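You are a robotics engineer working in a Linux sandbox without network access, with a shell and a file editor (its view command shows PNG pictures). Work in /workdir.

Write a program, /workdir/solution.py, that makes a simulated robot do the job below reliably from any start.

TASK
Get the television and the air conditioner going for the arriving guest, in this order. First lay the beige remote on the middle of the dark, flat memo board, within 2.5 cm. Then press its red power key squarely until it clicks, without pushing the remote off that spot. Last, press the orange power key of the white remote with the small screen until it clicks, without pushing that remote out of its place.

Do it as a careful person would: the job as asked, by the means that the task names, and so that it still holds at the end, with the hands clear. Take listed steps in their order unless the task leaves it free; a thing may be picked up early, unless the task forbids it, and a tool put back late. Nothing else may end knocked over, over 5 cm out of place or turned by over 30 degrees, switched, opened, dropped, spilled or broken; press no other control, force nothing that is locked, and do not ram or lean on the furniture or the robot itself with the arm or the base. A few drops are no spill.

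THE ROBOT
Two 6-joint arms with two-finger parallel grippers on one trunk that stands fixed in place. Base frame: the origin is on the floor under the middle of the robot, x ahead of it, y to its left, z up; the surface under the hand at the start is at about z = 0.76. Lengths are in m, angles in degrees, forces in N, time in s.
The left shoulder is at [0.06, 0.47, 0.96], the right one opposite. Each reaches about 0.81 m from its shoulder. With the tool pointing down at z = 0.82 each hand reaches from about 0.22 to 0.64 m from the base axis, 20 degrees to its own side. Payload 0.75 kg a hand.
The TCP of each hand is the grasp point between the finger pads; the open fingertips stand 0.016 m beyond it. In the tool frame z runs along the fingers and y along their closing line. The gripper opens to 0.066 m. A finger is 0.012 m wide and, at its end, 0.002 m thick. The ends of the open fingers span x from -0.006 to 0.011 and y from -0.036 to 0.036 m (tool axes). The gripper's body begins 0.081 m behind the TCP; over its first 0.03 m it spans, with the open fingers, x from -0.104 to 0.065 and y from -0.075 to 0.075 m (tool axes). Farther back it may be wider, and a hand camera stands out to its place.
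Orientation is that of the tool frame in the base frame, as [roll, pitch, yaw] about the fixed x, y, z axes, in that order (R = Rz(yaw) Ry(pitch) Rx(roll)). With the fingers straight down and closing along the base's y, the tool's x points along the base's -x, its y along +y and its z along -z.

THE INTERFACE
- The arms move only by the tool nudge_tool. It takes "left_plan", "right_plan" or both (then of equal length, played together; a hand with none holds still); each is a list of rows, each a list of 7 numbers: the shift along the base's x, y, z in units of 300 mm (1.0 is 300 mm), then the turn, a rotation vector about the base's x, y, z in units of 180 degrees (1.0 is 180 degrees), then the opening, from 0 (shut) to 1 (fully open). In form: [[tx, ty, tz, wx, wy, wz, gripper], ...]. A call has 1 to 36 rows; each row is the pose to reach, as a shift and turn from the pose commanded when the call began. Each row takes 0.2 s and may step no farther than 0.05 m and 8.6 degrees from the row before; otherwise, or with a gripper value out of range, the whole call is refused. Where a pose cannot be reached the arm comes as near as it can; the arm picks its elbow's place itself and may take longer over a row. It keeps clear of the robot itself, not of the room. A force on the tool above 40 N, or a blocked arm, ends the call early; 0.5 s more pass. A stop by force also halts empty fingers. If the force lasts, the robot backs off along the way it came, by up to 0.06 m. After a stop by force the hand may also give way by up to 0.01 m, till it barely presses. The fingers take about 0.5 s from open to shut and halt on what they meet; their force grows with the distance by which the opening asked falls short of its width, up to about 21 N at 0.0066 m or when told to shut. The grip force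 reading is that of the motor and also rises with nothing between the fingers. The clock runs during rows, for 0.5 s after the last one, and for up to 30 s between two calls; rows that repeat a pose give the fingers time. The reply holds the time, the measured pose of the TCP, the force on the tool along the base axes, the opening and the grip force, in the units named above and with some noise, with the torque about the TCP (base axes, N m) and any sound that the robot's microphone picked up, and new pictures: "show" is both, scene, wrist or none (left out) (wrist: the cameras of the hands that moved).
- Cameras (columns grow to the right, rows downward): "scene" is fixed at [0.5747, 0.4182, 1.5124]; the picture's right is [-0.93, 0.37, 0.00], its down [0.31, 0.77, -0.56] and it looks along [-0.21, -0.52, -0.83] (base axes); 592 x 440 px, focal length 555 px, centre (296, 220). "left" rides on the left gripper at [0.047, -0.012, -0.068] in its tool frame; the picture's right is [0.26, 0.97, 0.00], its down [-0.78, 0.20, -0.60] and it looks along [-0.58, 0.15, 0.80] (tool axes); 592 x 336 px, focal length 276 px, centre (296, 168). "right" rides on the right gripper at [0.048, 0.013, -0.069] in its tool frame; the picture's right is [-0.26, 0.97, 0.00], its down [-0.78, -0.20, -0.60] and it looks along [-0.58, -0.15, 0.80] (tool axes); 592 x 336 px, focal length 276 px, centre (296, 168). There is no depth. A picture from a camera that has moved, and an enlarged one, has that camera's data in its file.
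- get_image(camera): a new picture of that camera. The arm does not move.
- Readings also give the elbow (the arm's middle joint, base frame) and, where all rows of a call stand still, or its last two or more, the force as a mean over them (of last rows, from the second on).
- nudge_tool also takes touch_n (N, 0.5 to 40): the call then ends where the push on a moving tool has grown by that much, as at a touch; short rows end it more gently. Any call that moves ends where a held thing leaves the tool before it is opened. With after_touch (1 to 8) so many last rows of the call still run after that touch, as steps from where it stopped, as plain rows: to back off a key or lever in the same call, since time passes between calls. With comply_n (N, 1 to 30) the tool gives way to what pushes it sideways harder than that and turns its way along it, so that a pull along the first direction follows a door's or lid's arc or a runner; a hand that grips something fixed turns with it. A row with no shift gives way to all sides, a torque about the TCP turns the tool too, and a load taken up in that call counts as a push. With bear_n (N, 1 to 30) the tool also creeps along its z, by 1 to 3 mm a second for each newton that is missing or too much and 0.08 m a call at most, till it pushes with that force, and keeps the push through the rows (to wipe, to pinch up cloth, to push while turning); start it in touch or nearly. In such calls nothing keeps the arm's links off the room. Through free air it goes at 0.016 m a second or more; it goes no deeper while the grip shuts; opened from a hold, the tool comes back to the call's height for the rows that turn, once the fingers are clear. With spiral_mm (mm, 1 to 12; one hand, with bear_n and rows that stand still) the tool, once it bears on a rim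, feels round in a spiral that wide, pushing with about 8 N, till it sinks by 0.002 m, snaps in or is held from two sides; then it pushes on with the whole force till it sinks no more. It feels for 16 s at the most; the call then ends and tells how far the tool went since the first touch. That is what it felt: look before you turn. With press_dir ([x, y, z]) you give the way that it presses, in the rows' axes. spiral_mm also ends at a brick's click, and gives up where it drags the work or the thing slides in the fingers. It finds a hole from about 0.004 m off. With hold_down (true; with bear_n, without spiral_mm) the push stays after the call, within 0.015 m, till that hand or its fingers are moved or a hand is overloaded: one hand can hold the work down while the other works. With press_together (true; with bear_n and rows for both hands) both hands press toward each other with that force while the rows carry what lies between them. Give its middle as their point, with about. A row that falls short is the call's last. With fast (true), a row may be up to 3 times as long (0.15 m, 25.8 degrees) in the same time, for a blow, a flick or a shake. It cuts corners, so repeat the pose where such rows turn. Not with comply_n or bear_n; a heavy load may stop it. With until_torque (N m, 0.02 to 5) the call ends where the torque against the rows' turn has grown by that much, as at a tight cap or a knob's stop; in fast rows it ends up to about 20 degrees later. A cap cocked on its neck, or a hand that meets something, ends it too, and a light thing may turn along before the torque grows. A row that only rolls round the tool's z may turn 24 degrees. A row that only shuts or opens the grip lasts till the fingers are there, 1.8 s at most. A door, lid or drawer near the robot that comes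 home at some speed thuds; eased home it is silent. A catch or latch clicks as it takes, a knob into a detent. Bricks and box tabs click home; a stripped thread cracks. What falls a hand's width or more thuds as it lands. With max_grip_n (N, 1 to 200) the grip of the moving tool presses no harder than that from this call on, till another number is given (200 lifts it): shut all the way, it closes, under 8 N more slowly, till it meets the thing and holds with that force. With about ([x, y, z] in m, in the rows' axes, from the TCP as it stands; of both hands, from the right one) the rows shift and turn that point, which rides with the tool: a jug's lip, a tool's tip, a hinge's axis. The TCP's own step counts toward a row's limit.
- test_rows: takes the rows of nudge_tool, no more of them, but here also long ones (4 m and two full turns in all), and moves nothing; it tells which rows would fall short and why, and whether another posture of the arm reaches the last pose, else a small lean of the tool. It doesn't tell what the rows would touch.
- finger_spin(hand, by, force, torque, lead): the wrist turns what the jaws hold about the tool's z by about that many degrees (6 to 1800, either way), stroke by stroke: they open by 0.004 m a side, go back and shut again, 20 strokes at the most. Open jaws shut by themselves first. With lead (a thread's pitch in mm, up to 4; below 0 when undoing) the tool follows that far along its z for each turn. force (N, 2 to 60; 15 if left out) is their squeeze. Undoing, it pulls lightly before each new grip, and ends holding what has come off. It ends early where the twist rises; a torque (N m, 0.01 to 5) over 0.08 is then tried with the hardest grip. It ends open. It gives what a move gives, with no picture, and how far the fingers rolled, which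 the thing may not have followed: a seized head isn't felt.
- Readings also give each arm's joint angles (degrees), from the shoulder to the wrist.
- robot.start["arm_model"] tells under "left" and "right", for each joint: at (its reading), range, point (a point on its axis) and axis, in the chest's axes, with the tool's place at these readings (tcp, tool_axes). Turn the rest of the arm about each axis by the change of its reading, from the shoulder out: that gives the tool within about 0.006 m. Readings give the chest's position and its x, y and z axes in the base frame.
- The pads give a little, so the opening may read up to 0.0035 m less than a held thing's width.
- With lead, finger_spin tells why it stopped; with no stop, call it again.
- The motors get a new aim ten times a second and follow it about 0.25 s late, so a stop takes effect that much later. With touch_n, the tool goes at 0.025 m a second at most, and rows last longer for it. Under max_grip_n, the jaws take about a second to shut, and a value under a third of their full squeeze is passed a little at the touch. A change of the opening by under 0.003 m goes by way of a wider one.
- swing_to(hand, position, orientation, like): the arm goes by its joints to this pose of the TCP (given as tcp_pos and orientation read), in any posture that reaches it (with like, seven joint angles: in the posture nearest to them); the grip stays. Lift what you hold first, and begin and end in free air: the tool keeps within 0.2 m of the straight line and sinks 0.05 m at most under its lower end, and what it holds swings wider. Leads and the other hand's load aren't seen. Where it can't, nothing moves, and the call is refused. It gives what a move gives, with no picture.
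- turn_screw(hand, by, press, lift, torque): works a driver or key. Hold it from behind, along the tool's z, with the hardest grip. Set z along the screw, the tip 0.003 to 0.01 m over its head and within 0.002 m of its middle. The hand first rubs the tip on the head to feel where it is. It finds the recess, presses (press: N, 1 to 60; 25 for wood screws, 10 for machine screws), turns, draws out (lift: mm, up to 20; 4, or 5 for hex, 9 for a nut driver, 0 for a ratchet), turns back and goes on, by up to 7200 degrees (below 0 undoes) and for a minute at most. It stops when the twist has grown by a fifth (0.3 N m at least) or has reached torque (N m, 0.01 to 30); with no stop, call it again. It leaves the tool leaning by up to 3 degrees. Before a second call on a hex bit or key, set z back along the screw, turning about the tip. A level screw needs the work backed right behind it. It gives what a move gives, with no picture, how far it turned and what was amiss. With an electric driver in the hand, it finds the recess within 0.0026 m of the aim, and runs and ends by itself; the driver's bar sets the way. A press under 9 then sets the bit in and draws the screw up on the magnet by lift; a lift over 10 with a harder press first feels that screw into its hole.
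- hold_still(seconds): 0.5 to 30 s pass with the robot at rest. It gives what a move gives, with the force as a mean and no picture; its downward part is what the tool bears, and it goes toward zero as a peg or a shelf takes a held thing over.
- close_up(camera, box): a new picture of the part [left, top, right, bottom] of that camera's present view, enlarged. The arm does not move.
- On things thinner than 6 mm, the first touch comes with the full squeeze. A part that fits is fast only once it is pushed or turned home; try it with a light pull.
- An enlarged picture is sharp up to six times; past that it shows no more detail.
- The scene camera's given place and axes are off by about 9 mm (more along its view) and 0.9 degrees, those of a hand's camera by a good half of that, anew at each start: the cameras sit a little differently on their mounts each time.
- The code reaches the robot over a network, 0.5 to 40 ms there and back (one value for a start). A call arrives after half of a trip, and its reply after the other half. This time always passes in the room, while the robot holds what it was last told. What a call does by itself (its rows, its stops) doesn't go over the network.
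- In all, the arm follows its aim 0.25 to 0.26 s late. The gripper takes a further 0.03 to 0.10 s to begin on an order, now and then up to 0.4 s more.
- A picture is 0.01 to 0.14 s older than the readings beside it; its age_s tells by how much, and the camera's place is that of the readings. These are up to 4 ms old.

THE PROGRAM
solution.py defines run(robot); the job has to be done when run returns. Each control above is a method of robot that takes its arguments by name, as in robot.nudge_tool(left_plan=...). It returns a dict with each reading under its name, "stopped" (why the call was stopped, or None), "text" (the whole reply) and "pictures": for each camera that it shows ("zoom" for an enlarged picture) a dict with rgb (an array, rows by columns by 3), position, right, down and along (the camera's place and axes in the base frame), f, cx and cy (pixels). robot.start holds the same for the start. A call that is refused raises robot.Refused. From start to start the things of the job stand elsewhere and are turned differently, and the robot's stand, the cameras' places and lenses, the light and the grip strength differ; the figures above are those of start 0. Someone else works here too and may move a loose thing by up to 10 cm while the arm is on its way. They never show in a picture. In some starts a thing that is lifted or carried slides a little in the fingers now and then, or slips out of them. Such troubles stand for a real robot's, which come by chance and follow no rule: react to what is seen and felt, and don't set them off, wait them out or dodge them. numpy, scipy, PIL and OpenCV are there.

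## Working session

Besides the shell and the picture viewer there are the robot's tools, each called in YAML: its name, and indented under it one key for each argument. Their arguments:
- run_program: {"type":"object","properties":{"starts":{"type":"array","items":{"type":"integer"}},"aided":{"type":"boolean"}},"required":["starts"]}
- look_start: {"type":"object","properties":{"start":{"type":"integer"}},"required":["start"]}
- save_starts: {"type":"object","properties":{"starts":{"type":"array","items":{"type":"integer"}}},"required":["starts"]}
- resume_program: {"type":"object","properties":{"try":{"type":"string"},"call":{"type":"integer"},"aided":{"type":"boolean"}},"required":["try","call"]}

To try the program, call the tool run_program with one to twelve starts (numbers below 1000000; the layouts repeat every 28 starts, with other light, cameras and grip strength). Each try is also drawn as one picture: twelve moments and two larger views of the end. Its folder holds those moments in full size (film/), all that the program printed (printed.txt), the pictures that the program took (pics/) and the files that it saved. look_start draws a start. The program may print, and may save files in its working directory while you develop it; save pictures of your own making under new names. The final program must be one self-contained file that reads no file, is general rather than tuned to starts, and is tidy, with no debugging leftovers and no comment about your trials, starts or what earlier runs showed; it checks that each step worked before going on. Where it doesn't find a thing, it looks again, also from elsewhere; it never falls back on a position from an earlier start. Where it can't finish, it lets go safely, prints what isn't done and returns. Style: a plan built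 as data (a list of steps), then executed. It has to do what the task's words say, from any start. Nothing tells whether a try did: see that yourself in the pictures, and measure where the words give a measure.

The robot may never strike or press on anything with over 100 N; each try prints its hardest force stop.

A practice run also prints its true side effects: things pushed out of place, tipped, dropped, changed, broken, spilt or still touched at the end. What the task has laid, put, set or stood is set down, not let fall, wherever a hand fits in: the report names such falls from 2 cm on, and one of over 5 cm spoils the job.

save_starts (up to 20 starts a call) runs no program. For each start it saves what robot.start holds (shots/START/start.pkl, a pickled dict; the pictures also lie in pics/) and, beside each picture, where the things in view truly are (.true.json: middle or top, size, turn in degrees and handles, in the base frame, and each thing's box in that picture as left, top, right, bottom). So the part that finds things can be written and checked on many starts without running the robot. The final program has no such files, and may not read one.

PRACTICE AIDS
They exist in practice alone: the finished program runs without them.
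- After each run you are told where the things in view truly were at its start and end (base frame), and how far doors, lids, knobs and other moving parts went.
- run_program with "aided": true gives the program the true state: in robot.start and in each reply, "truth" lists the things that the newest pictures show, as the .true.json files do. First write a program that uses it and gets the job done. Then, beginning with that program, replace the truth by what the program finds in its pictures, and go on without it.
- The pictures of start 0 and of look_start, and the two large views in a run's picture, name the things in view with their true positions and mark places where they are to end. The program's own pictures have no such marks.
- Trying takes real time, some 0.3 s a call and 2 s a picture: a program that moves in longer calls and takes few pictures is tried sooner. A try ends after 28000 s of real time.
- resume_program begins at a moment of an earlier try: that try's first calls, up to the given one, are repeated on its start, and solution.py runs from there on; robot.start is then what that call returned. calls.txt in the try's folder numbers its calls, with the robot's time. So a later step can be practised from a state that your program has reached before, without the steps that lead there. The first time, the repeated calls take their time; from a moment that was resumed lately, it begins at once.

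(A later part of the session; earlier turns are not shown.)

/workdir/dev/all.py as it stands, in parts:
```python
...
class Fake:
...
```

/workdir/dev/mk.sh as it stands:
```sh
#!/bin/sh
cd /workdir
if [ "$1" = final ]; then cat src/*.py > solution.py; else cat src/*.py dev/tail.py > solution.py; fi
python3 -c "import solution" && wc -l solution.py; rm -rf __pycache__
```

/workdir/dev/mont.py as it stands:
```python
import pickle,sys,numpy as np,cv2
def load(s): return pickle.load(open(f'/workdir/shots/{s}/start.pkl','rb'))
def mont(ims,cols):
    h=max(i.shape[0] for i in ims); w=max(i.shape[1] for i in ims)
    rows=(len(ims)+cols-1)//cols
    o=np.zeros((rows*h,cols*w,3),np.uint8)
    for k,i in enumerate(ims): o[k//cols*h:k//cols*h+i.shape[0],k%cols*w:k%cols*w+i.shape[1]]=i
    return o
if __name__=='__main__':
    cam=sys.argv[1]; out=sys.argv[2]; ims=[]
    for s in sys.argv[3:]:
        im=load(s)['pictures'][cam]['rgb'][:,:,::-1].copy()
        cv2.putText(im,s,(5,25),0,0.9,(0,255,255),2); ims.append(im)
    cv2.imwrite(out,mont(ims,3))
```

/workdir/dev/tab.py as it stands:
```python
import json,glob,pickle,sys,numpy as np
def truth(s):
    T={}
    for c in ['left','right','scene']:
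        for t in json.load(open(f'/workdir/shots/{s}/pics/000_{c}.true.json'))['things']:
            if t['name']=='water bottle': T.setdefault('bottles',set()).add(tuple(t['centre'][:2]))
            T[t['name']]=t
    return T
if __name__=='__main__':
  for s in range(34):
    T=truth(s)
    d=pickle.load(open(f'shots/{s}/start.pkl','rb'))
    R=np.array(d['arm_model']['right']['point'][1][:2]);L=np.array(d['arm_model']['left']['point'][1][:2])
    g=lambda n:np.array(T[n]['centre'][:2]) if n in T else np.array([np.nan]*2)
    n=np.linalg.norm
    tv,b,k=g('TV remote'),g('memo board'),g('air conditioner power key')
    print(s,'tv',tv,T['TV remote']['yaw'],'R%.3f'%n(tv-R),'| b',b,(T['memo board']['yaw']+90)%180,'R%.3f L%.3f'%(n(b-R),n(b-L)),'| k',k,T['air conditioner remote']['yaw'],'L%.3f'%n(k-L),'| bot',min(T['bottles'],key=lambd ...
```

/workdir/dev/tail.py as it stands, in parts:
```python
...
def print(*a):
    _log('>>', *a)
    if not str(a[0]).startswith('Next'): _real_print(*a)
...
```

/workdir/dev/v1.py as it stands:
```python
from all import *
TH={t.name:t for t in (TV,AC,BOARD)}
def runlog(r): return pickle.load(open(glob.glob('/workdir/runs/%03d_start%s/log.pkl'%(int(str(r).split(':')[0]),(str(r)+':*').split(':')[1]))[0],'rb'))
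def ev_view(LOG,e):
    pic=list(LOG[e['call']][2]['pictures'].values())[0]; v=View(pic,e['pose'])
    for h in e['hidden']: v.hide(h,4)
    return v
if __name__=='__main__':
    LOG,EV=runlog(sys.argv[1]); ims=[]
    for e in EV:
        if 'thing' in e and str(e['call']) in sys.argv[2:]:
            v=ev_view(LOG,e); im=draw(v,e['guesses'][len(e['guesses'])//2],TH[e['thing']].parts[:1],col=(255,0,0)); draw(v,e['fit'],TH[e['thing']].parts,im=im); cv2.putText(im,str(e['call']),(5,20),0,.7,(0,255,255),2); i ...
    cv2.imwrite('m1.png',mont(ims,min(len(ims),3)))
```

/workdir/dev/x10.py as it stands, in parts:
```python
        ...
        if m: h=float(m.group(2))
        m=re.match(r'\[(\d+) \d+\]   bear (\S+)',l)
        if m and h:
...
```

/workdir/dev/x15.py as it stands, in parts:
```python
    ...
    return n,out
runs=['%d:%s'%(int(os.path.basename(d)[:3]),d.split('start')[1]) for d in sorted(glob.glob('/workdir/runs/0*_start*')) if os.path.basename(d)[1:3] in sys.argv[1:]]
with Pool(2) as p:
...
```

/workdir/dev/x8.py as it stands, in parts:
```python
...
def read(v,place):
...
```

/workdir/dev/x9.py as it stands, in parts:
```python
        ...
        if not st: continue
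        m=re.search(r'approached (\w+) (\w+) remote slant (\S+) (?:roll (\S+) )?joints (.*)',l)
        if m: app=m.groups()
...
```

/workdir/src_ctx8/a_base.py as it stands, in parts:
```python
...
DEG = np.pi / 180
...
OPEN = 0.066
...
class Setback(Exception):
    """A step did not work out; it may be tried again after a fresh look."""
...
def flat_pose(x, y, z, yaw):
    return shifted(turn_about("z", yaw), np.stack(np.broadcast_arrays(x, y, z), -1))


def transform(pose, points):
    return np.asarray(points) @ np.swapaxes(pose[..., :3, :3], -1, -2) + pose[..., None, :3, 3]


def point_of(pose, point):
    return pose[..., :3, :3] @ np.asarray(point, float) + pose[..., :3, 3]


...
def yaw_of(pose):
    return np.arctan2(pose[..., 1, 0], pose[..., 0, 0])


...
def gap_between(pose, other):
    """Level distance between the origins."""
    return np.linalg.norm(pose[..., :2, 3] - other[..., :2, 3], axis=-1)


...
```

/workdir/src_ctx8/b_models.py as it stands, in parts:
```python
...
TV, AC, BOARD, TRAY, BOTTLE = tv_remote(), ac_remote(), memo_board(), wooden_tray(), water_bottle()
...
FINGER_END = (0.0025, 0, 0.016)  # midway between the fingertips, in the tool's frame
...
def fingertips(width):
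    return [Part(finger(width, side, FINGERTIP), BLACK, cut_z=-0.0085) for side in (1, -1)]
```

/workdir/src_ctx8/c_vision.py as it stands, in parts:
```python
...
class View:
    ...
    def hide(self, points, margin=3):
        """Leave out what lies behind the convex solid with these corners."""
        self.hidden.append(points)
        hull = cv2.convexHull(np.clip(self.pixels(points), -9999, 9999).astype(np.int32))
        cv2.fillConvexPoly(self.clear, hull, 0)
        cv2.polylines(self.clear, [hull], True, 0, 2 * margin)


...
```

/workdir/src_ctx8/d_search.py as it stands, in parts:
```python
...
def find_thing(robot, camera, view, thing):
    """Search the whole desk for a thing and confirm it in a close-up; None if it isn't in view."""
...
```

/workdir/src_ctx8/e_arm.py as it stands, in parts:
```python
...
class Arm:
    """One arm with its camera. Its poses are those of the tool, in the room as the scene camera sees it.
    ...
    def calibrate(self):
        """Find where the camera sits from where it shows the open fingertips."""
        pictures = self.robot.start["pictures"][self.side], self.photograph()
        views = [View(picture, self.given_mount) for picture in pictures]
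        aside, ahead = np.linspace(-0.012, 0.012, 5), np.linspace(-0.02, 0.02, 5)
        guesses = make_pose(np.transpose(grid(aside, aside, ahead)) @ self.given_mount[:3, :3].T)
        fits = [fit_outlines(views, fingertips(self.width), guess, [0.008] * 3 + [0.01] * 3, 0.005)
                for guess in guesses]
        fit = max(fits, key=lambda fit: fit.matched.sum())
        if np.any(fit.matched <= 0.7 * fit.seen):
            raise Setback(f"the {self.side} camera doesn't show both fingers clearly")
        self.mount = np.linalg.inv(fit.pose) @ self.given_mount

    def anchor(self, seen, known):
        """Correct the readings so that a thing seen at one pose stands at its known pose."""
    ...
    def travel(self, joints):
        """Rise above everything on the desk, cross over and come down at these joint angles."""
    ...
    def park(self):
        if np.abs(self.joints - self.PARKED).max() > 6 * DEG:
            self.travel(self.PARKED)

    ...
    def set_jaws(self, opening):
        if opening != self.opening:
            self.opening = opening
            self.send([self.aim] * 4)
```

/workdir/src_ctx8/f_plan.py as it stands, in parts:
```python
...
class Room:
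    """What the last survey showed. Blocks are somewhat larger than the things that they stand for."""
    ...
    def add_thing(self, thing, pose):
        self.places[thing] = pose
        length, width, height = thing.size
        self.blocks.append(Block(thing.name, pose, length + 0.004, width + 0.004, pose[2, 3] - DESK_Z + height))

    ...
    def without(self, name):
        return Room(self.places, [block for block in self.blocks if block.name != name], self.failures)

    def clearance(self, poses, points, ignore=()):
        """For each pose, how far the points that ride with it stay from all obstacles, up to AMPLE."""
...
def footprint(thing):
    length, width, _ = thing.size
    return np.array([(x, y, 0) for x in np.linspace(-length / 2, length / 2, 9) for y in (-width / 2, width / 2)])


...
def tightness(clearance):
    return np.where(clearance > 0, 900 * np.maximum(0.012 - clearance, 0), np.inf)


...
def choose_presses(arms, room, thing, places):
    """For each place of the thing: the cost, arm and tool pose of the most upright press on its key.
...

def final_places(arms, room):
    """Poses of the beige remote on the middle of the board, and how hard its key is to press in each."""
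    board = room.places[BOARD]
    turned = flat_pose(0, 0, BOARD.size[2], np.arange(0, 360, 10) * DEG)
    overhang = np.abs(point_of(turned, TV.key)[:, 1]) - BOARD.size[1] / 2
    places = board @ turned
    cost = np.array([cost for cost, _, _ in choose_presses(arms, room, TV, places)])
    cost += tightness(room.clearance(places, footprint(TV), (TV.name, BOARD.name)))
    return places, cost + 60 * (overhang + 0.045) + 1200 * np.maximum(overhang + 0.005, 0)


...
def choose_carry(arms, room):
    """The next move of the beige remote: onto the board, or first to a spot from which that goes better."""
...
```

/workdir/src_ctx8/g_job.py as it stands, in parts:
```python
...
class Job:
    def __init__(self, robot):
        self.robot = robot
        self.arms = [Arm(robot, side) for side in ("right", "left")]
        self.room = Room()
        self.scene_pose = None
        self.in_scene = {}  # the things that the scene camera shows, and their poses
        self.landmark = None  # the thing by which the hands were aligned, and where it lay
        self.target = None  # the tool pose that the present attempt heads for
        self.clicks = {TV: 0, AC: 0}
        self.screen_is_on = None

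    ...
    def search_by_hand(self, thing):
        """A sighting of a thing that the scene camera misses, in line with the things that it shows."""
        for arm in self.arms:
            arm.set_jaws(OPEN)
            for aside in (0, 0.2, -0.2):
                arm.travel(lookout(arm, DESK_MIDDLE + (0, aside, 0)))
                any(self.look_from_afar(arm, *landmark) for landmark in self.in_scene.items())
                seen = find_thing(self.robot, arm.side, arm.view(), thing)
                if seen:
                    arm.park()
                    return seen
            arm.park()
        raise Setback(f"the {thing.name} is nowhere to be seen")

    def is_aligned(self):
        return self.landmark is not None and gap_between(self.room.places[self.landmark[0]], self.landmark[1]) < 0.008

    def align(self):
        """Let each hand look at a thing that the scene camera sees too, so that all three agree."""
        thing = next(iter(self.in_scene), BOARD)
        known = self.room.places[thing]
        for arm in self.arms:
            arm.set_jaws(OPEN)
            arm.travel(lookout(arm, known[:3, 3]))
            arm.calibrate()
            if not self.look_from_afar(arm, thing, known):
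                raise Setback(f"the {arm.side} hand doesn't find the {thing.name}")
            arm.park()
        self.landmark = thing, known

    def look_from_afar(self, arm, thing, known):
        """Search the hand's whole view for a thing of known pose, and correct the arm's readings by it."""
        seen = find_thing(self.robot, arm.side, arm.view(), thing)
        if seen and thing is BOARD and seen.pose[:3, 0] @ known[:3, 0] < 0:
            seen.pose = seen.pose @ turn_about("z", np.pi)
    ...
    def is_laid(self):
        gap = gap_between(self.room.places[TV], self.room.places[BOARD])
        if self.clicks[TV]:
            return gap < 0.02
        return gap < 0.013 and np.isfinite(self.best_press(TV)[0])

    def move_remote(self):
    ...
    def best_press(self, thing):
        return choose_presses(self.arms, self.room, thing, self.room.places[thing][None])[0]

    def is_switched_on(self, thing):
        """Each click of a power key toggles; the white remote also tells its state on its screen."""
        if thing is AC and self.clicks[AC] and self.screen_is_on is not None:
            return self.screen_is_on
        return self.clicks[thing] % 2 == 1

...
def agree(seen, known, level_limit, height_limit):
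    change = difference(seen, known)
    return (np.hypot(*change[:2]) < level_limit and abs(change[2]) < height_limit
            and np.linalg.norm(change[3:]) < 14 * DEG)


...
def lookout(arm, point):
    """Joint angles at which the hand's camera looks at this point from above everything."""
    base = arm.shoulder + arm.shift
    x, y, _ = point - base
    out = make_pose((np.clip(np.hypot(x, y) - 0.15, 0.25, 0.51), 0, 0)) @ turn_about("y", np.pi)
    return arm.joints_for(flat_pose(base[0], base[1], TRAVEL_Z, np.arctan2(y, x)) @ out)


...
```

View /workdir/dev/m1.png

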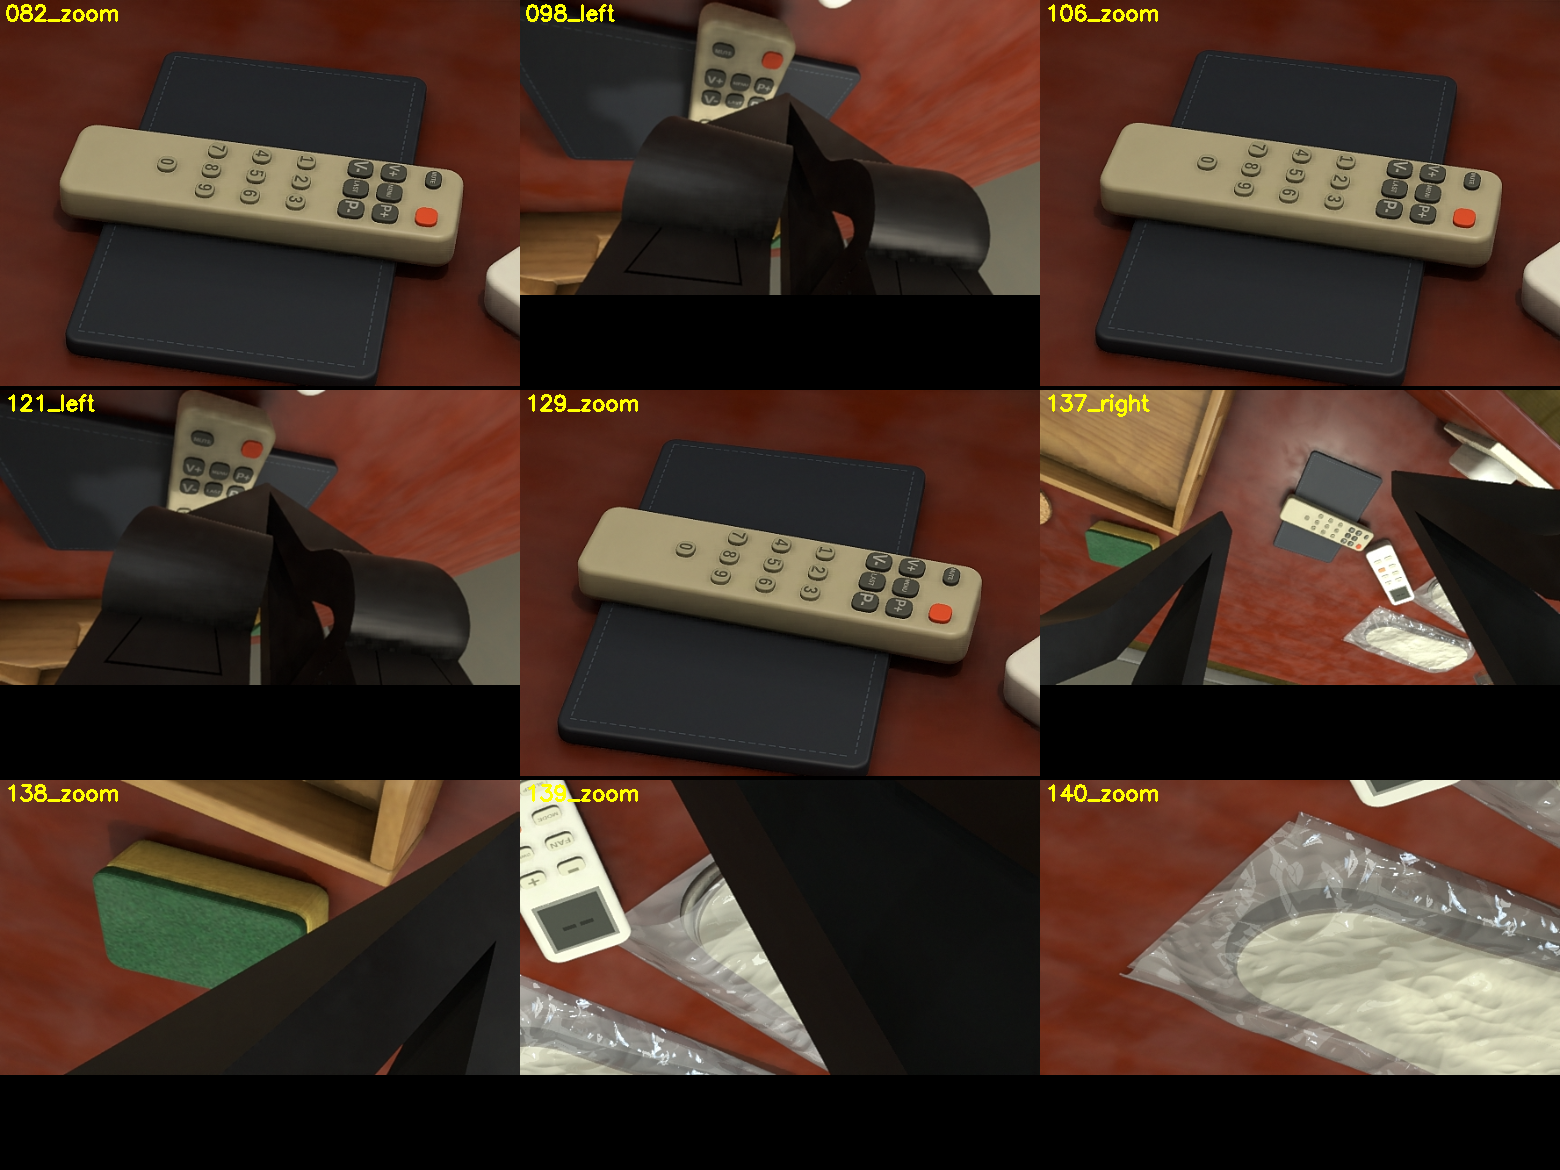

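run_program:
  starts: [217]
  aided: true

```text
start 217: the program ran to its end; ended at 210 s after 105 calls; force stops 0; side effects: none; picture: runs/032_start217/film.png
truly, at the start (base frame, m): TV remote middle [0.582, -0.163, 0.768], turned 90.0 degrees; memo board middle [0.53, -0.018, 0.764], turned 99.0 degrees; TV power key middle [0.645, -0.173, 0.776], slid to -0.0 (shut 0.0, open 0.002); air conditioner power key middle [0.567, 0.12, 0.778], slid to -0.0 (shut 0.0, open 0.002); air conditioner remote middle [0.574, 0.151, 0.769], turned -30.0 degrees; night light middle [0.365, 0.06, 0.835], turned 90.0 degrees; lid middle [0.4, 0.22, 0.931], turned 70.0 degrees; lid middle [0.395, 0.29, 0.931], turned 85.0 degrees; water bottle middle [0.4, 0.22, 0.847], turned 70.0 degrees; water bottle middle [0.395, 0.29, 0.847], turned 85.0 degrees; sleep key middle [0.54, 0.112, 0.778], slid to -0.0 (shut 0.0, open 0.002); mode key middle [0.551, 0.13, 0.778], slid to -0.0 (shut 0.0, open 0.002); display light key middle [0.557, 0.102, 0.778], slid to -0.0 (shut 0.0, open 0.002); fan speed key middle [0.56, 0.146, 0.778], slid to -0.0 (shut 0.0, open 0.002); swing key middle [0.577, 0.137, 0.778], slid to -0.0 (shut 0.0, open 0.002); cooler key middle [0.57, 0.163, 0.778], slid to -0.0 (shut 0.0, open 0.002)
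truly, at the end (base frame, m): TV remote middle [0.536, -0.017, 0.775], turned -172.0 degrees; memo board middle [0.53, -0.018, 0.764], turned 99.0 degrees; TV power key middle [0.538, 0.047, 0.784], slid to -0.0 (shut 0.0, open 0.002); air conditioner power key middle [0.567, 0.12, 0.778], slid to -0.0 (shut 0.0, open 0.002); air conditioner remote middle [0.574, 0.151, 0.769], turned -30.0 degrees; lid middle [0.395, 0.29, 0.931], turned 85.0 degrees; water bottle middle [0.4, 0.36, 0.847], turned 100.0 degrees; lid middle [0.4, 0.22, 0.931], turned 70.0 degrees; water bottle middle [0.395, 0.29, 0.847], turned 85.0 degrees; water bottle middle [0.4, 0.22, 0.847], turned 70.0 degrees
truly, parts that move: TV power key slides from 0 (shut) to 2 (open) mm: -0 at the start, -0 to 1.5 on the way, -0 at the end; air conditioner power key slides from 0 (shut) to 2 (open) mm: -0 at the start, -0 to 1.5 on the way, -0 at the end; sleep key slides from 0 (shut) to 2 (open) mm: -0 at the start, -0 to -0 on the way, -0 at the end; mode key slides from 0 (shut) to 2 (open) mm: -0 at the start, -0 to -0 on the way, -0 at the end; display light key slides from 0 (shut) to 2 (open) mm: -0 at the start, -0 to -0 on the way, -0 at the end; fan speed key slides from 0 (shut) to 2 (open) mm: -0 at the start, -0 to -0 on the way, -0 at the end; swing key slides from 0 (shut) to 2 (open) mm: -0 at the start, -0 to -0 on the way, -0 at the end; cooler key slides from 0 (shut) to 2 (open) mm: -0 at the start, -0 to -0 on the way, -0 at the end
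Done: the beige remote lies on the memo board and both power keys have clicked.
```

```bash
cd /workdir/dev && grep -v "steer\|  fit\|anchor" ../runs/032_start217/log.txt | cut -c1-220 | sed -n 1,70p; cat all.py | head -40; ls; cat sm.py | head -30
```

```text
[1 4]   travel right err [-3.2 -0.5  3.6  0.2 -1.5  0.1] F [8.6 2.2 6.3]
[2 8]   travel left err [-4.3 -2.5  4.6 -0.5 -1.5 -0.2] F [7.7 2.4 7.9]
[7 8] SURVEY 12s  beige [ 579.1 -161.2  760. ] -0 (err [-2.9  1.8]) memo  [527.7 -15.7 760. ] 9 (err [-2.3  2.3]) white [572.6 153.4 760. ] 60 (err [-1.4  2.4]) gap 154.4 4
[7 8] >> Next: align the hands with the scene camera
[7 8]   jaws right 0.066 0.0664
[8 25]   travel right err [ -0.9   2.6 -21.2  -1.8   2.   -0.3] F [-16.  -17.7  -6.4]
[12 35]   travel right err [-4.8  1.8  5.1 -0.1 -2.7  0.1] F [ 6.4 -2.3  4.8]
[12 35]   jaws left 0.066 0.066
[13 39]   travel left err [  5.    1.9 -20.2   1.8   1.9  -0.1] F [-18.6  18.8  -7.2]
[17 49]   travel left err [-4.7  0.1  3.2  0.1 -2.7  0.5] F [ 7.7 -2.2  7.5]
[21 49] SURVEY 10s  beige [ 579.1 -161.2  760. ] -0 (err [-2.9  1.8]) memo  [527.7 -15.7 760. ] 9 (err [-2.3  2.3]) white [572.6 153.4 760. ] 60 (err [-1.4  2.4]) gap 154.4 4
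[21 49] >> Next: lay the beige remote on the middle of the memo board
[21 49] CARRY 1s right cost 55 along -20 lean 19 roll -12 -> [527.7 -15.7] yaw 99 lift 26 last True
[22 62]   jaws right 0.046 0.0459
[24 69]   travel right err [ 0.8 -2.8 -3.1  0.1  0.   0.2] F [-8.2 -8.5  2. ]
[26 71]   glide err [ 0.8  1.  -0.1  0.1 -0.  -0. ] F [-21.3 -15.7   2.6]
[28 73]   glide err [-0.2  0.5 -0.4 -0.1  0.1  0. ] F [-20.7 -15.7   2.4]
[29 73]  approached right beige remote slant 19 roll -12 joints [ 39.3  67.4  37.8 -23.1  71.3  39.7]
[30 75]   lineup [0.  1.1 0. ] h 20.3 of 19
[32 76]   bear 5.9 [ 560.7 -156.5  803.4] F [-12.4  -8.8   3. ]
[33 77]   bear 4.6 [ 560.2 -157.3  798.8] F [-21.6 -17.3   2.1]
[34 78]   bear 3.9 [ 559.3 -157.8  794.9] F [-21.5 -17.4   1.7]
[35 79]   bear 3.6 [ 558.3 -159.   791.3] F [-21.1 -17.6   2.5]
[36 80]   bear 1.4 [ 558.2 -158.5  789.9] F [1.  1.8 5.2]
[37 81]   bear 4.6 [ 557.3 -159.7  785.3] F [-11.3  -9.5   3.3]
[38 82]   bear 1.5 [ 556.7 -160.   783.8] F [-2.7 -1.4  5.6]
[39 84]   jaws right 0 0.039
[40 84]   hold [-0.5 -2.2  0.9  0.  -0.1 -0.9] 0.039
[41 87]   rise [ 560.6 -156.3  798.3]
[42 88]   glide err [ 1.   1.2  1.6  0.4 -0.3 -0.2] F [18.6 14.5 -7. ]
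[43 88]   hold [ 0.2  0.  -0.1 -0.  -0.  -0. ] 0.039
[46 100]   hold [-0.1  0.   0.1  0.   0.1 -0. ] 0.039
[47 103]   glide err [ 0.2 -2.2  0.4 -0.5  0.2 -0. ] F [24.6 21.1 -6. ]
[49 106]   lineup [ 0.7 -0.4  0. ] h 8.0 of 8
[51 108]   bear 2.9 [528.3 -38.3 795.5] F [-3.4 -2.4  3.2]
[52 110]   bear 3.6 [527.8 -39.1 791.9] F [-24.  -19.6   2.4]
[53 111]   bear 0.0 [528.3 -39.1 791.9] F [-21.9 -18.5   4.1]
[54 112]   bear 0.1 [529.1 -38.7 791.8] F [-3.7 -2.3  7.6]
[56 115]   jaws right 0.06 0.0599
[57 117]   rise [535.8 -33.3 821.3]
[58 119]   glide err [ 0.4 -0.3  2.   0.2 -0.2  0.2] F [23.1 20.8 -1.6]
[60 125]   travel right err [-2.8 -2.2 -2.5 -0.7 -2.8 -0.6] F [7.2 1.4 6.1]
[64 125] SURVEY 11s  beige [533.3 -13.7 768. ] 98 (err [-1.7  2.3]) memo  [527.8 -15.7 760. ] 9 (err [-2.2  2.3]) white [572.6 153.4 760. ] 60 (err [-1.4  2.4]) gap 5.9 4
[64 125] >> Next: press the red power key of the beige remote
[65 138]   jaws left 0 0.0
[67 144]   travel left err [-0.6 -0.9  1.3 -0.2 -0.2  0.1] F [-15.3  12.9  -0.1]
[69 147]   glide err [-1.6  0.6 -0.6  0.   0.2 -0.2] F [-22.5  17.9   0.8]
[71 149]   glide err [ 0.9  1.2 -0.4  0.2  0.   0. ] F [-23.2  17.6   2.2]
[72 149]  approached left beige remote slant 20 roll -15 joints [-39.   66.8  35.7  -4.2  59.9 -41.9]
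[75 152]   lineup [ 0.9 -0.1  0. ] h 14.7 of 16
[77 154]    HEARD/STOP click None
[77 154]   bear 14.7 [538.3  51.4 802.7] F [-21.3  17.4   9.6]
[78 156]   rise [543.8  46.5 831.3]
[79 157]   rise [547.6  43.7 857.1]
[80 159]   glide err [ 0.5  0.7  2.6 -0.2 -0.1  0.2] F [ 21.8 -18.3  -0.7]
[81 164]   travel left err [-4.6 -0.7  8.6 -0.3 -2.   0.1] F [ 8.1 -2.8  7.1]
[85 164] SURVEY 10s  beige [533.9 -14.3 768. ] 98 (err [-2.1  2.7]) memo  [527.9 -15.8 760. ] 9 (err [-2.1  2.2]) white [572.6 153.4 760. ] 60 (err [-1.4  2.4]) gap 6.2 4
[85 164] >> Next: press the orange power key of the white remote
[85 164]   jaws left 0 0.0
[87 181]   travel left err [ 1.3 -0.5 -1.  -0.3 -0.2  0.3] F [-23.6  14.5  -1.3]
[89 184]   glide err [ 0.1  0.7 -1.3  0.3  0.1 -0.3] F [-21.   13.2   1.4]
[91 186]   glide err [-0.  -0.2 -0.1 -0.1 -0.   0.1] F [-22.3  13.4   2.2]
[92 186]  approached left white remote slant 18 roll -15 joints [-31.5  63.3  43.   -6.5  58.5 -48. ]
[95 189]   lineup [ 0.1 -0.1  0. ] h 16.8 of 16
[97 191]    HEARD/STOP click None
[97 191]   bear 17.6 [567.5 127.  795.9] F [ 6.7 -3.3 13.1]
[98 193]   rise [571.5 124.2 822.1]
[99 194]   rise [576.7 120.9 851.2]
[100 196]   glide err [ 1.   0.3 -2.5  0.2  0.1  0.5] F [ 23.  -13.6  -0.6]
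[101 201]   travel left err [-4.8 -1.5  7.6 -0.8 -2.1 -0.5] F [7.1 0.2 7.7]
import sys,pickle,glob,numpy as np
exec(compile(''.join(open(f).read() for f in sorted(glob.glob('/workdir/src/*.py'))),'solution.py','exec'))
from mont import mont,load
from tab import truth
np.set_printoptions(precision=2,suppress=True,linewidth=200)
class Fake:
    def __init__(s,start): s.start=start
def draw(view,pose,parts,z=1,im=None,col=(0,255,0)):
    if im is None: im=cv2.resize(np.clip(view.rgb[...,::-1],0,255).astype(np.uint8),None,fx=z,fy=z)
    for p in parts:
        for s in outline(view,pose,p)[1]: cv2.circle(im,tuple(np.round((s+.5)*z-.5).astype(int)),1,col,-1)
    return im
D.pkl
__pycache__
all.py
b1.py
c1.py
endm.py
ex.py
final_029.py
fr.py
g1.py
g2.py
g3.py
g4.py
g5.py
g6.py
geo.py
grip.py
j1.py
j2.py
k1.py
k2.py
kin.py
m1.png
m2.png
mk.sh
mm.py
mont.py
p1.py
p1a.txt
p1b.txt
p2.py
p3.py
r1.py
rec.py
rect.py
s1.py
s2.py
s3.py
s3a.txt
s3b.txt
s4.py
s5.py
s6.py
scr.py
sm.py
tab.py
tail.py
tail_press.py
tip.py
v1.py
x1.py
x10.py
x11.py
x12.py
x13.py
x14.py
x15.py
x2.py
x3.py
x4.py
x5.py
x6.py
x7.py
x8.py
x9.py
import sys,glob,re
for d in sorted(glob.glob('/workdir/runs/%03d_*'%int(sys.argv[1]))):
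    print('==',d.split('/')[-1])
    for l in open(d+'/log.txt'):
        l=l.rstrip()
        if re.search(r'Setback|Giving|Not done|STOP|CARRY|PUSH|NOT SEEN|Traceback|Error',l) and 'click None' not in l.replace('click, click','XX'): print(l[:150])
        elif 'approached' in l: print(re.sub(r' +',' ',l)[:110])
        elif 'SURVEY' in l: last=l
        elif ' hold ' in l and max(abs(float(x)) for x in re.search(r'hold \[(.*)\]',l)[1].split())>2: print(l[:100])
    fs=[float(x) for x in re.findall(r'OK (0\.\d\d)',open(d+'/log.txt').read())]
    print('gap',re.search(r'gap (\S+)',last)[1],'min share',min(fs),'NOs',open(d+'/log.txt').read().count(' NO '))
```

```bash
cd /workdir/dev && cat > x16.py <<'EOF'
# key overhang vs. clicks and shove
from v1 import *
import re,os
out=[]
for d in sorted(glob.glob('/workdir/runs/0*_start*')):
    n=int(os.path.basename(d)[:3])
    if n<int(sys.argv[1]) or not os.path.exists(d+'/log.pkl'): continue
    L=open(d+'/log.txt').read().split('\n'); LOG,EV=pickle.load(open(d+'/log.pkl','rb'))
    def tr(name,rng):
        for j in rng:
            for t in LOG[j][2].get('truth',[]):
                if t['name']==name: return t
    st=None
    for l in L:
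        if 'Next' in l: st=l if 'red power' in l else None
        if not st: continue
        m=re.search(r'approached (\w+) (\w+) remote slant (\S+) (?:roll (\S+) )?joints (.*)',l)
        if m: app=m.groups()
        m=re.match(r'\[(\d+) \d+\]   bear (\S+)',l)
        if m:
            c=int(m.group(1)); back=range(c-1,-1,-1); fw=range(c+3,len(LOG))
            k,b,r=tr('TV power key',back),tr('memo board',back),tr('TV remote',back)
            b2,r2=tr('memo board',fw),tr('TV remote',fw)
            if not(k and b and r2 and b2): continue
            yk=[v for kk,v in b.items() if 'turn' in kk or 'yaw' in kk][0]
            a=np.radians(yk+90); o=np.array(k['centre'][:2])-b['centre'][:2]
            oh=abs(-np.sin(a)*o[0]+np.cos(a)*o[1])-0.055
            h=sum(str(LOG[j][2].get('heard')).count('click') for j in range(c,min(c+3,len(LOG))))
            out.append((oh*1e3,os.path.basename(d),app[0],app[2],h,np.linalg.norm(np.subtract(r2['centre'],r['centre']))*1e3,np.linalg.norm(np.subtract(b2['centre'],b['centre']))*1e3,float(m.group(2))))
for o in sorted(out,reverse=True)[:40]: print('%.1f %s %s slant %s clicks %d remote %.1f board %.1f bear %.1f'%o)
print(len(out), 'rest clicks', [o[4] for o in sorted(out,reverse=True)[40:]])
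EOF
python3 x16.py 20
```

```text
9.1 032_start217 left slant 20 clicks 1 remote 1.4 board 0.0 bear 14.7
-0.4 028_start88 left slant 18 clicks 1 remote 1.0 board 0.0 bear 16.0
-2.7 020_start32 left slant 18 clicks 1 remote 1.0 board 0.0 bear 16.3
-3.0 026_start66 left slant 18 clicks 1 remote 1.4 board 0.0 bear 14.7
-3.0 021_start38 left slant 18 clicks 1 remote 1.0 board 0.0 bear 14.3
-4.7 023_start54 left slant 24 clicks 1 remote 0.0 board 0.0 bear 17.9
-4.9 023_start48 left slant 10 clicks 1 remote 0.0 board 0.0 bear 15.8
-4.9 023_start49 left slant 26 clicks 1 remote 1.0 board 0.0 bear 17.0
-4.9 025_start62 right slant 18 clicks 1 remote 0.0 board 0.0 bear 16.4
-5.0 027_start76 left slant 18 clicks 1 remote 1.0 board 0.0 bear 17.3
-5.3 025_start60 left slant 18 clicks 1 remote 0.0 board 0.0 bear 15.7
-5.7 027_start82 left slant 23 clicks 1 remote 0.0 board 0.0 bear 17.4
-7.2 025_start61 right slant 18 clicks 1 remote 2.2 board 0.0 bear 23.4
-8.2 020_start33 right slant 22 clicks 1 remote 1.0 board 0.0 bear 14.0
-8.6 028_start90 right slant 18 clicks 1 remote 1.0 board 0.0 bear 17.0
-10.3 026_start74 right slant 18 clicks 1 remote 0.0 board 0.0 bear 17.5
-13.7 028_start91 left slant 18 clicks 1 remote 1.0 board 0.0 bear 17.3
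-15.0 021_start35 left slant 10 clicks 1 remote 1.0 board 0.0 bear 14.8
-15.0 025_start64 right slant 31 clicks 1 remote 1.4 board 0.0 bear 15.1
-16.1 021_start36 right slant 18 clicks 1 remote 1.4 board 0.0 bear 17.2
-17.4 025_start63 left slant 18 clicks 1 remote 1.0 board 0.0 bear 16.6
-17.9 021_start37 right slant 14 clicks 1 remote 1.4 board 0.0 bear 17.1
-19.6 023_start52 left slant 10 clicks 1 remote 1.0 board 0.0 bear 14.7
-20.0 028_start107 left slant 18 clicks 1 remote 0.0 board 0.0 bear 17.2
-21.2 023_start53 left slant 10 clicks 1 remote 1.0 board 0.0 bear 17.0
-21.9 021_start42 left slant 10 clicks 1 remote 1.0 board 0.0 bear 18.1
-22.4 026_start72 left slant 18 clicks 1 remote 1.0 board 0.0 bear 16.9
-22.5 025_start56 left slant 18 clicks 1 remote 1.4 board 0.0 bear 16.7
-23.0 023_start51 left slant 18 clicks 1 remote 1.0 board 0.0 bear 14.3
-23.3 028_start84 left slant 18 clicks 1 remote 1.0 board 0.0 bear 16.5
-23.4 027_start80 left slant 18 clicks 1 remote 1.0 board 0.0 bear 17.7
-24.0 026_start69 right slant 18 clicks 1 remote 1.0 board 0.0 bear 17.6
-24.0 021_start41 right slant 14 clicks 1 remote 1.4 board 0.0 bear 16.9
-24.0 028_start106 right slant 20 clicks 1 remote 2.0 board 0.0 bear 15.4
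-24.1 023_start47 right slant 18 clicks 1 remote 1.0 board 0.0 bear 13.6
-24.5 026_start75 right slant 18 clicks 1 remote 1.4 board 0.0 bear 17.1
-24.9 028_start92 right slant 18 clicks 1 remote 0.0 board 0.0 bear 17.5
-25.1 025_start65 right slant 18 clicks 1 remote 1.0 board 0.0 bear 16.9
-26.1 023_start50 right slant 18 clicks 1 remote 1.4 board 0.0 bear 18.4
-27.0 027_start78 right slant 20 clicks 1 remote 1.4 board 0.0 bear 13.9
68 rest clicks [1, 1, 1, 1, 1, 1, 1, 2, 1, 1, 1, 1, 1, 1, 1, 1, 1, 1, 1, 1, 1, 1, 1, 1, 1, 1, 1, 1]
```

```bash
cd /workdir/dev && cat p3.py | head -50; cat x10.py | head -30; nproc
```

```text
from p1 import *
s=int(sys.argv[1]); d=load(s); arms=[Arm(Fake(d),h) for h in ('right','left')]; room=true_room(s); start=room.places[TV]
grasps, awkward = grasp_options(); options, lean, roll = pointing_options(range(-30, 31, 10)); side=1; arm=arms[0]
for along in np.linspace(-0.066, 0.066, 12):
    slide = side * PUSH_STROKE / (1 + (along / 0.04) ** 2)
    pushed = (start @ flat_pose(0, slide, 0, slide * along / 0.04 ** 2))[None]
    after = min((grasp_costs(a, room, pushed, grasps) + awkward).min() for a in arms)
    o=''
    for gap in (0.003,0.005,0.008,0.011):
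        poses = shifted(options, point_of(start, (along, -side * (TV.size[1] / 2 + gap), 0.01))); ok=arm.leeway(poses)>11*DEG
        c=room.clearance(poses[ok],hand_bulk(0)); k=c.argmax(); o+=' | %.1f lean %d roll %d'%(c[k]*1e3,lean[ok][k],roll[ok][k])
    print('%.0f after %.0f foot %.1f'%(along*1e3,after,room.clearance(pushed, footprint(TV), touched_at(start))[0]*1e3),o)
from v1 import *
import re,os
rows=[]
for d in sorted(glob.glob('/workdir/runs/0*_start*')):
    n=int(os.path.basename(d)[:3])
    if n<int(sys.argv[1]) or n==24: continue
    try: L=open(d+'/log.txt').read().split('\n'); LOG,EV=pickle.load(open(d+'/log.pkl','rb'))
    except Exception: continue
    st=None;h=None
    for l in L:
        if 'Next' in l: st=l if 'press the red' in l else None
        if not st: continue
        m=re.search(r'lineup (.*) h (\S+) of',l)
        if m: h=float(m.group(2))
        m=re.match(r'\[(\d+) \d+\]   bear (\S+)',l)
        if m and h:
            c=int(m.group(1))
            def get(nm,i):
                for j in range(i,0,-1):
                    for t in LOG[j][2].get('truth',[]):
                        if t['name']==nm: return t
            k,b=get('TV power key',c-1),get('memo board',c-1)
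            if not k: continue
            y=b['yaw']*DEG; o=np.subtract(k['centre'],b['centre'])[:2]
            rows.append((abs(o@[np.cos(y),np.sin(y)])*1e3,os.path.basename(d),c,'sink %.1f'%(float(m.group(2))-h),'travel %.1f'%(get('TV power key',c)['now']*1e3)))
for r in sorted(rows)[::-1][:25]: print('%.0f'%r[0],*r[1:])
2
```

```bash
cd /workdir/dev && cat > x17.py <<'EOF'
# planning replays: rooms rebuilt from logged surveys
from v1 import *
import os,time
def rebuild(d,idx=1):
    LOG,EV=pickle.load(open(d+'/log.pkl','rb'))
    e=[e for e in EV if 'room' in e][idx]
    room=Room()
    for b in e['room']:
        room.blocks.append((Clutter if 'gaps' in b else Block)(**b))
        if b['name'] in TH: room.places[TH[b['name']]]=b['pose']
    arms=[Arm(Fake(LOG[0][2]),h) for h in ('right','left')]
    return arms,room
def over(room,place):
    return abs(point_of(np.linalg.inv(room.places[BOARD])@place,TV.key)[1])-0.055
def move(room,thing,pose):
    room.blocks=[b for b in room.blocks if b.name!=thing.name]; room.add_thing(thing,pose)
def chain(arms,room):
    o=''
    for k in range(4):
        c=choose_carry(arms,room) or choose_carry(arms,room.without('clutter'))
        if c is None: return o+' NONE'
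        g=c.grasp
        o+=' | %s cost %.0f al %.0f lean %.0f -> %s yaw %.0f'%(c.arm.side,c.cost,point_of(g,FINGER_END)[0]*1e3,np.degrees(np.arccos(-g[2,2])),np.round(c.goal[:2,3]*1e3),yaw_of(c.goal)/DEG)
        if c.is_last:
            pc,a,t=choose_presses(arms,room,TV,c.goal[None])[0]
            return o+' LAST oh %.0f press %.0f %s slant %.0f'%(over(room,c.goal)*1e3,pc,a.side,np.degrees(np.arccos(-t[2,2])))
        move(room,TV,c.goal)
    return o+' LOOP'
def layouts():
    ds={}
    for d in sorted(glob.glob('/workdir/runs/0*_start*')):
        if int(os.path.basename(d)[:3])>=25 and os.path.exists(d+'/log.pkl'): ds[int(d.split('start')[1])%28]=d
    return ds
if __name__=='__main__':
    for k,d in sorted(layouts().items()):
        if sys.argv[1:] and str(k) not in sys.argv[1:]: continue
        arms,room=rebuild(d)
        if sys.argv[1:]:
            p,c=final_places(arms,room)
            for a,b in zip(p,c): print('%.0f oh %.0f cost %.1f'%(yaw_of(a)/DEG,over(room,a)*1e3,b))
        print(k,os.path.basename(d),chain(arms,room),flush=True)
EOF
python3 x17.py 21; time python3 x17.py > x17a.txt; cat x17a.txt
```

```text
9 oh -44 cost 53.4
19 oh -55 cost 53.8
29 oh -44 cost 54.2
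39 oh -33 cost 47.8
49 oh -23 cost 38.6
59 oh -14 cost 31.3
69 oh -6 cost 25.7
79 oh 1 cost 27.6
89 oh 5 cost 27.0
99 oh 8 cost 26.9
109 oh 9 cost 27.0
119 oh 8 cost 25.1
129 oh 5 cost 21.1
139 oh 0 cost 15.0
149 oh -6 cost 8.4
159 oh -14 cost 8.0
169 oh -23 cost 7.8
179 oh -33 cost 7.3
-171 oh -44 cost 6.2
-161 oh -55 cost 5.0
-151 oh -44 cost 5.7
-141 oh -33 cost 6.2
-131 oh -23 cost 6.8
-121 oh -14 cost 7.4
-111 oh -6 cost 7.8
-101 oh 1 cost 14.8
-91 oh 5 cost 20.9
-81 oh 8 cost 24.6
-71 oh 9 cost 26.4
-61 oh 8 cost 26.3
-51 oh 5 cost 24.2
-41 oh 0 cost 27.2
-31 oh -6 cost 25.7
-21 oh -14 cost 31.3
-11 oh -23 cost 38.2
-1 oh -33 cost 47.4
21 032_start217  | right cost 48 al -10 lean 23 -> [528. -16.] yaw 69 LAST oh -6 press 23 left slant 25
0 028_start84  | right cost 24 al -10 lean 35 -> [537.   9.] yaw 85 LAST oh -33 press 9 left slant 18
1 027_start85  | right cost 26 al -10 lean 15 -> [ 520. -220.] yaw -40 | right cost 12 al -0 lean 25 -> [573. -69.] yaw -146 LAST oh -55 press 5 right slant 18
2 028_start86  | right cost 37 al -10 lean 23 -> [ 420. -160.] yaw -20 | right cost 12 al 10 lean 20 -> [537. -49.] yaw -148 LAST oh -55 press 5 right slant 18
3 028_start87  | right cost 8 al -0 lean 10 -> [435. -36.] yaw -81 LAST oh -55 press 5 right slant 18
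4 028_start88  | right cost 15 al -10 lean 25 -> [460.   3.] yaw 38 LAST oh -6 press 8 left slant 18
5 027_start89  | right cost 11 al 0 lean 15 -> [501. -78.] yaw -14 LAST oh -6 press 7 right slant 18
6 028_start90  | right cost 25 al 0 lean 5 -> [ 440. -120.] yaw -20 | right cost 15 al 10 lean 20 -> [507.  -5.] yaw -140 LAST oh -6 press 6 right slant 18
7 028_start91  | right cost 22 al -30 lean 30 -> [485.  61.] yaw 75 LAST oh -14 press 6 left slant 18
8 028_start92  | right cost 29 al 0 lean 10 -> [ 520. -200.] yaw -60 | right cost 16 al 10 lean 30 -> [ 634. -115.] yaw -153 LAST oh -23 press 6 right slant 18
9 028_start93  | right cost 28 al 0 lean 25 -> [ 440. -140.] yaw -20 | right cost 14 al 10 lean 20 -> [525. -24.] yaw -139 LAST oh -23 press 6 right slant 18
10 026_start66  | right cost 14 al -10 lean 20 -> [484.   5.] yaw 60 LAST oh -6 press 7 left slant 18
11 026_start67  | right cost 19 al 10 lean 12 -> [524. -68.] yaw 179 LAST oh -44 press 6 right slant 18
12 026_start68  | right cost 14 al -0 lean 25 -> [534. -28.] yaw -145 LAST oh -44 press 6 right slant 18
13 026_start69  | right cost 30 al 0 lean 15 -> [ 420. -120.] yaw -20 | right cost 15 al 10 lean 25 -> [533.  -5.] yaw -141 LAST oh -23 press 6 right slant 18
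14 026_start70  | right cost 20 al 0 lean 21 -> [412.  -3.] yaw 44 LAST oh -44 press 5 left slant 18
15 026_start71  | left cost 17 al 0 lean 16 -> [533. 104.] yaw 51 LAST oh -55 press 6 left slant 18
16 026_start72  | right cost 20 al -10 lean 15 -> [435.  -8.] yaw 48 LAST oh -33 press 6 left slant 18
17 026_start73  | right cost 10 al 0 lean 0 -> [426. -64.] yaw 42 LAST oh -55 press 6 right slant 18
18 026_start74  | right cost 25 al -0 lean 0 -> [ 440. -120.] yaw -40 | right cost 14 al 10 lean 25 -> [519.   1.] yaw -136 LAST oh -14 press 5 right slant 18
19 026_start75  | right cost 15 al 10 lean 25 -> [583. -68.] yaw -150 LAST oh -44 press 6 right slant 18
20 027_start76  | right cost 14 al -20 lean 25 -> [431.  21.] yaw 50 LAST oh -6 press 5 left slant 18
21 032_start217  | right cost 48 al -10 lean 23 -> [528. -16.] yaw 69 LAST oh -6 press 23 left slant 25
22 028_start106  | right cost 14 al 0 lean 25 -> [495. -48.] yaw -10 LAST oh -33 press 9 right slant 18
23 028_start107  NONE
24 028_start108  NONE
25 027_start81  | right cost 12 al -10 lean 25 -> [476.  42.] yaw 52 LAST oh -23 press 6 left slant 18
26 027_start82  | right cost 28 al -20 lean 26 -> [516.   6.] yaw 79 LAST oh -6 press 8 left slant 18
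27 028_start111  | right cost 26 al 0 lean 0 -> [420. -80.] yaw -40 | right cost 15 al 10 lean 30 -> [610. -77.] yaw -123 LAST oh -44 press 6 right slant 18
real	1m54.538s
user	2m8.490s
sys	0m5.153s
```

```bash
cd /workdir && grep -n "landmark" src/*.py dev/tail.py | cut -c1-150; python3 - <<'EOF'
import glob
def sub(old,new):
    hits=[f for f in glob.glob('/workdir/src/*.py') if old in open(f).read()]
    assert len(hits)==1,(old,hits)
    s=open(hits[0]).read(); assert s.count(old)==1,old
    open(hits[0],'w').write(s.replace(old,new))
sub('''def final_places(arms, room):
    """Poses of the beige remote on the middle of the board, and how hard its key is to press in each."""
    board = room.places[BOARD]
    turned = flat_pose(0, 0, BOARD.size[2], np.arange(0, 360, 10) * DEG)
    overhang = np.abs(point_of(turned, TV.key)[:, 1]) - BOARD.size[1] / 2
    places = board @ turned
    cost = np.array([cost for cost, _, _ in choose_presses(arms, room, TV, places)])
    cost += tightness(room.clearance(places, footprint(TV), (TV.name, BOARD.name)))
    return places, cost + 60 * (overhang + 0.045) + 1200 * np.maximum(overhang + 0.005, 0)
''','''def key_overhang(room, places):
    """How far beyond the board's side the beige remote's power key lies; pressed there, the remote would tip."""
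    return np.abs(point_of(np.linalg.inv(room.places[BOARD]) @ places, TV.key)[..., 1]) - BOARD.size[1] / 2


def final_places(arms, room):
    """Poses of the beige remote on the middle of the board, and how hard its key is to press in each."""
    places = room.places[BOARD] @ flat_pose(0, 0, BOARD.size[2], np.arange(0, 360, 10) * DEG)
    places = places[key_overhang(room, places) < -0.004]
    cost = np.array([cost for cost, _, _ in choose_presses(arms, room, TV, places)])
    cost += tightness(room.clearance(places, footprint(TV), (TV.name, BOARD.name)))
    return places, cost + 60 * (key_overhang(room, places) + 0.045)
''')
sub('''        if self.clicks[TV]:
            return gap < 0.02
        return gap < 0.013 and np.isfinite(self.best_press(TV)[0])
''','''        if self.is_switched_on(TV):
            return gap < 0.02
        is_borne = key_overhang(self.room, self.room.places[TV]) < 0.002
        return gap < 0.013 and is_borne and np.isfinite(self.best_press(TV)[0])
''')
sub('''        self.landmark = None  # the thing by which the hands were aligned, and where it lay
''','''        self.landmarks = {}  # the things by which the hands were aligned, and where they lay
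''')
sub('''            self.landmark = None
            raise''','''            self.landmarks = {}
            raise''')
sub('''                seen = find_thing(self.robot, arm.side, arm.view(), thing)
                if seen:
                    arm.park()
''','''                seen = self.find_with(arm, thing)
                if seen:
                    arm.park()
''')
sub('''    def is_aligned(self):
        return self.landmark is not None and gap_between(self.room.places[self.landmark[0]], self.landmark[1]) < 0.008

    def align(self):
        """Let each hand look at a thing that the scene camera sees too, so that all three agree."""
        thing = next(iter(self.in_scene), BOARD)
        known = self.room.places[thing]
        for arm in self.arms:
            arm.set_jaws(OPEN)
            arm.travel(lookout(arm, known[:3, 3]))
            arm.calibrate()
            if not self.look_from_afar(arm, thing, known):
                raise Setback(f"the {arm.side} hand doesn't find the {thing.name}")
            arm.park()
        self.landmark = thing, known

    def look_from_afar(self, arm, thing, known):
        """Search the hand's whole view for a thing of known pose, and correct the arm's readings by it."""
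        seen = find_thing(self.robot, arm.side, arm.view(), thing)
''','''    def find_with(self, arm, thing):
        """Search a hand's whole view for a thing; the board may have the beige remote lying across it."""
        view = arm.view()
        seen = find_thing(self.robot, arm.side, view, thing)
        cover = thing is BOARD and not seen and find_thing(self.robot, arm.side, view, TV)
        if cover:
            view.hide(transform(cover.pose, TV.parts[0].points))
            seen = find_thing(self.robot, arm.side, view, thing)
        return seen

    def is_aligned(self):
        gaps = [gap_between(self.room.places[thing], place) for thing, place in self.landmarks.items()]
        return max(gaps, default=np.inf) < 0.008

    def align(self):
        """Let each hand look at a thing that the scene camera sees too, so that all three agree."""
        landmarks = {}
        for arm in self.arms:
            arm.set_jaws(OPEN)
            for thing in self.in_scene or self.room.places:
                known = landmarks[thing] = self.room.places[thing]
                arm.travel(lookout(arm, known[:3, 3]))
                if arm.calibrate() and self.look_from_afar(arm, thing, known):
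                    break
            else:
                raise Setback(f"the {arm.side} hand's camera finds nothing to go by")
            arm.park()
        self.landmarks = landmarks

    def look_from_afar(self, arm, thing, known):
        """Correct the arm's readings by a thing of known pose, wherever that is in its camera's view."""
        seen = self.find_with(arm, thing)
''')
sub('''        """Find where the camera sits from where it shows the open fingertips."""''','''        """Find where the camera sits from where it shows the open fingertips; False if they aren't clear."""''')
sub('''        if np.any(fit.matched <= 0.7 * fit.seen):
            raise Setback(f"the {self.side} camera doesn't show both fingers clearly")
        self.mount = np.linalg.inv(fit.pose) @ self.given_mount
''','''        if np.any(fit.matched <= 0.7 * fit.seen):
            return False
        self.mount = np.linalg.inv(fit.pose) @ self.given_mount
        return True
''')
EOF
dev/mk.sh; awk 'length>120' src/*.py; cd dev; cat mont.py; head -c 700 ../runs/030_start217/pics/137_right.json
```

```text
src/g_job.py:12:        self.landmark = None  # the thing by which the hands were aligned, and where it lay
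src/g_job.py:66:                any(self.look_from_afar(arm, *landmark) for landmark in self.in_scene.items())
src/g_job.py:75:        return self.landmark is not None and gap_between(self.room.places[self.landmark[0]], self.landmark[1]) < 0.008
src/g_job.py:88:        self.landmark = thing, known
src/g_job.py:114:            self.landmark = None
1606 solution.py
import pickle,sys,numpy as np,cv2
def load(s): return pickle.load(open(f'/workdir/shots/{s}/start.pkl','rb'))
def mont(ims,cols):
    h=max(i.shape[0] for i in ims); w=max(i.shape[1] for i in ims)
    rows=(len(ims)+cols-1)//cols
    o=np.zeros((rows*h,cols*w,3),np.uint8)
    for k,i in enumerate(ims): o[k//cols*h:k//cols*h+i.shape[0],k%cols*w:k%cols*w+i.shape[1]]=i
    return o
if __name__=='__main__':
    cam=sys.argv[1]; out=sys.argv[2]; ims=[]
    for s in sys.argv[3:]:
        im=load(s)['pictures'][cam]['rgb'][:,:,::-1].copy()
        cv2.putText(im,s,(5,25),0,0.9,(0,255,255),2); ims.append(im)
    cv2.imwrite(out,mont(ims,3))
{"position": [0.3803, -0.1485, 1.0908], "right": [-0.541, 0.8389, -0.0594], "down": [0.6608, 0.4677, 0.5871], "along": [0.5203, 0.2783, -0.8074], "f": 275.8, "cx": 296.0, "cy": 168.0, "age_s": 0.048}
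```

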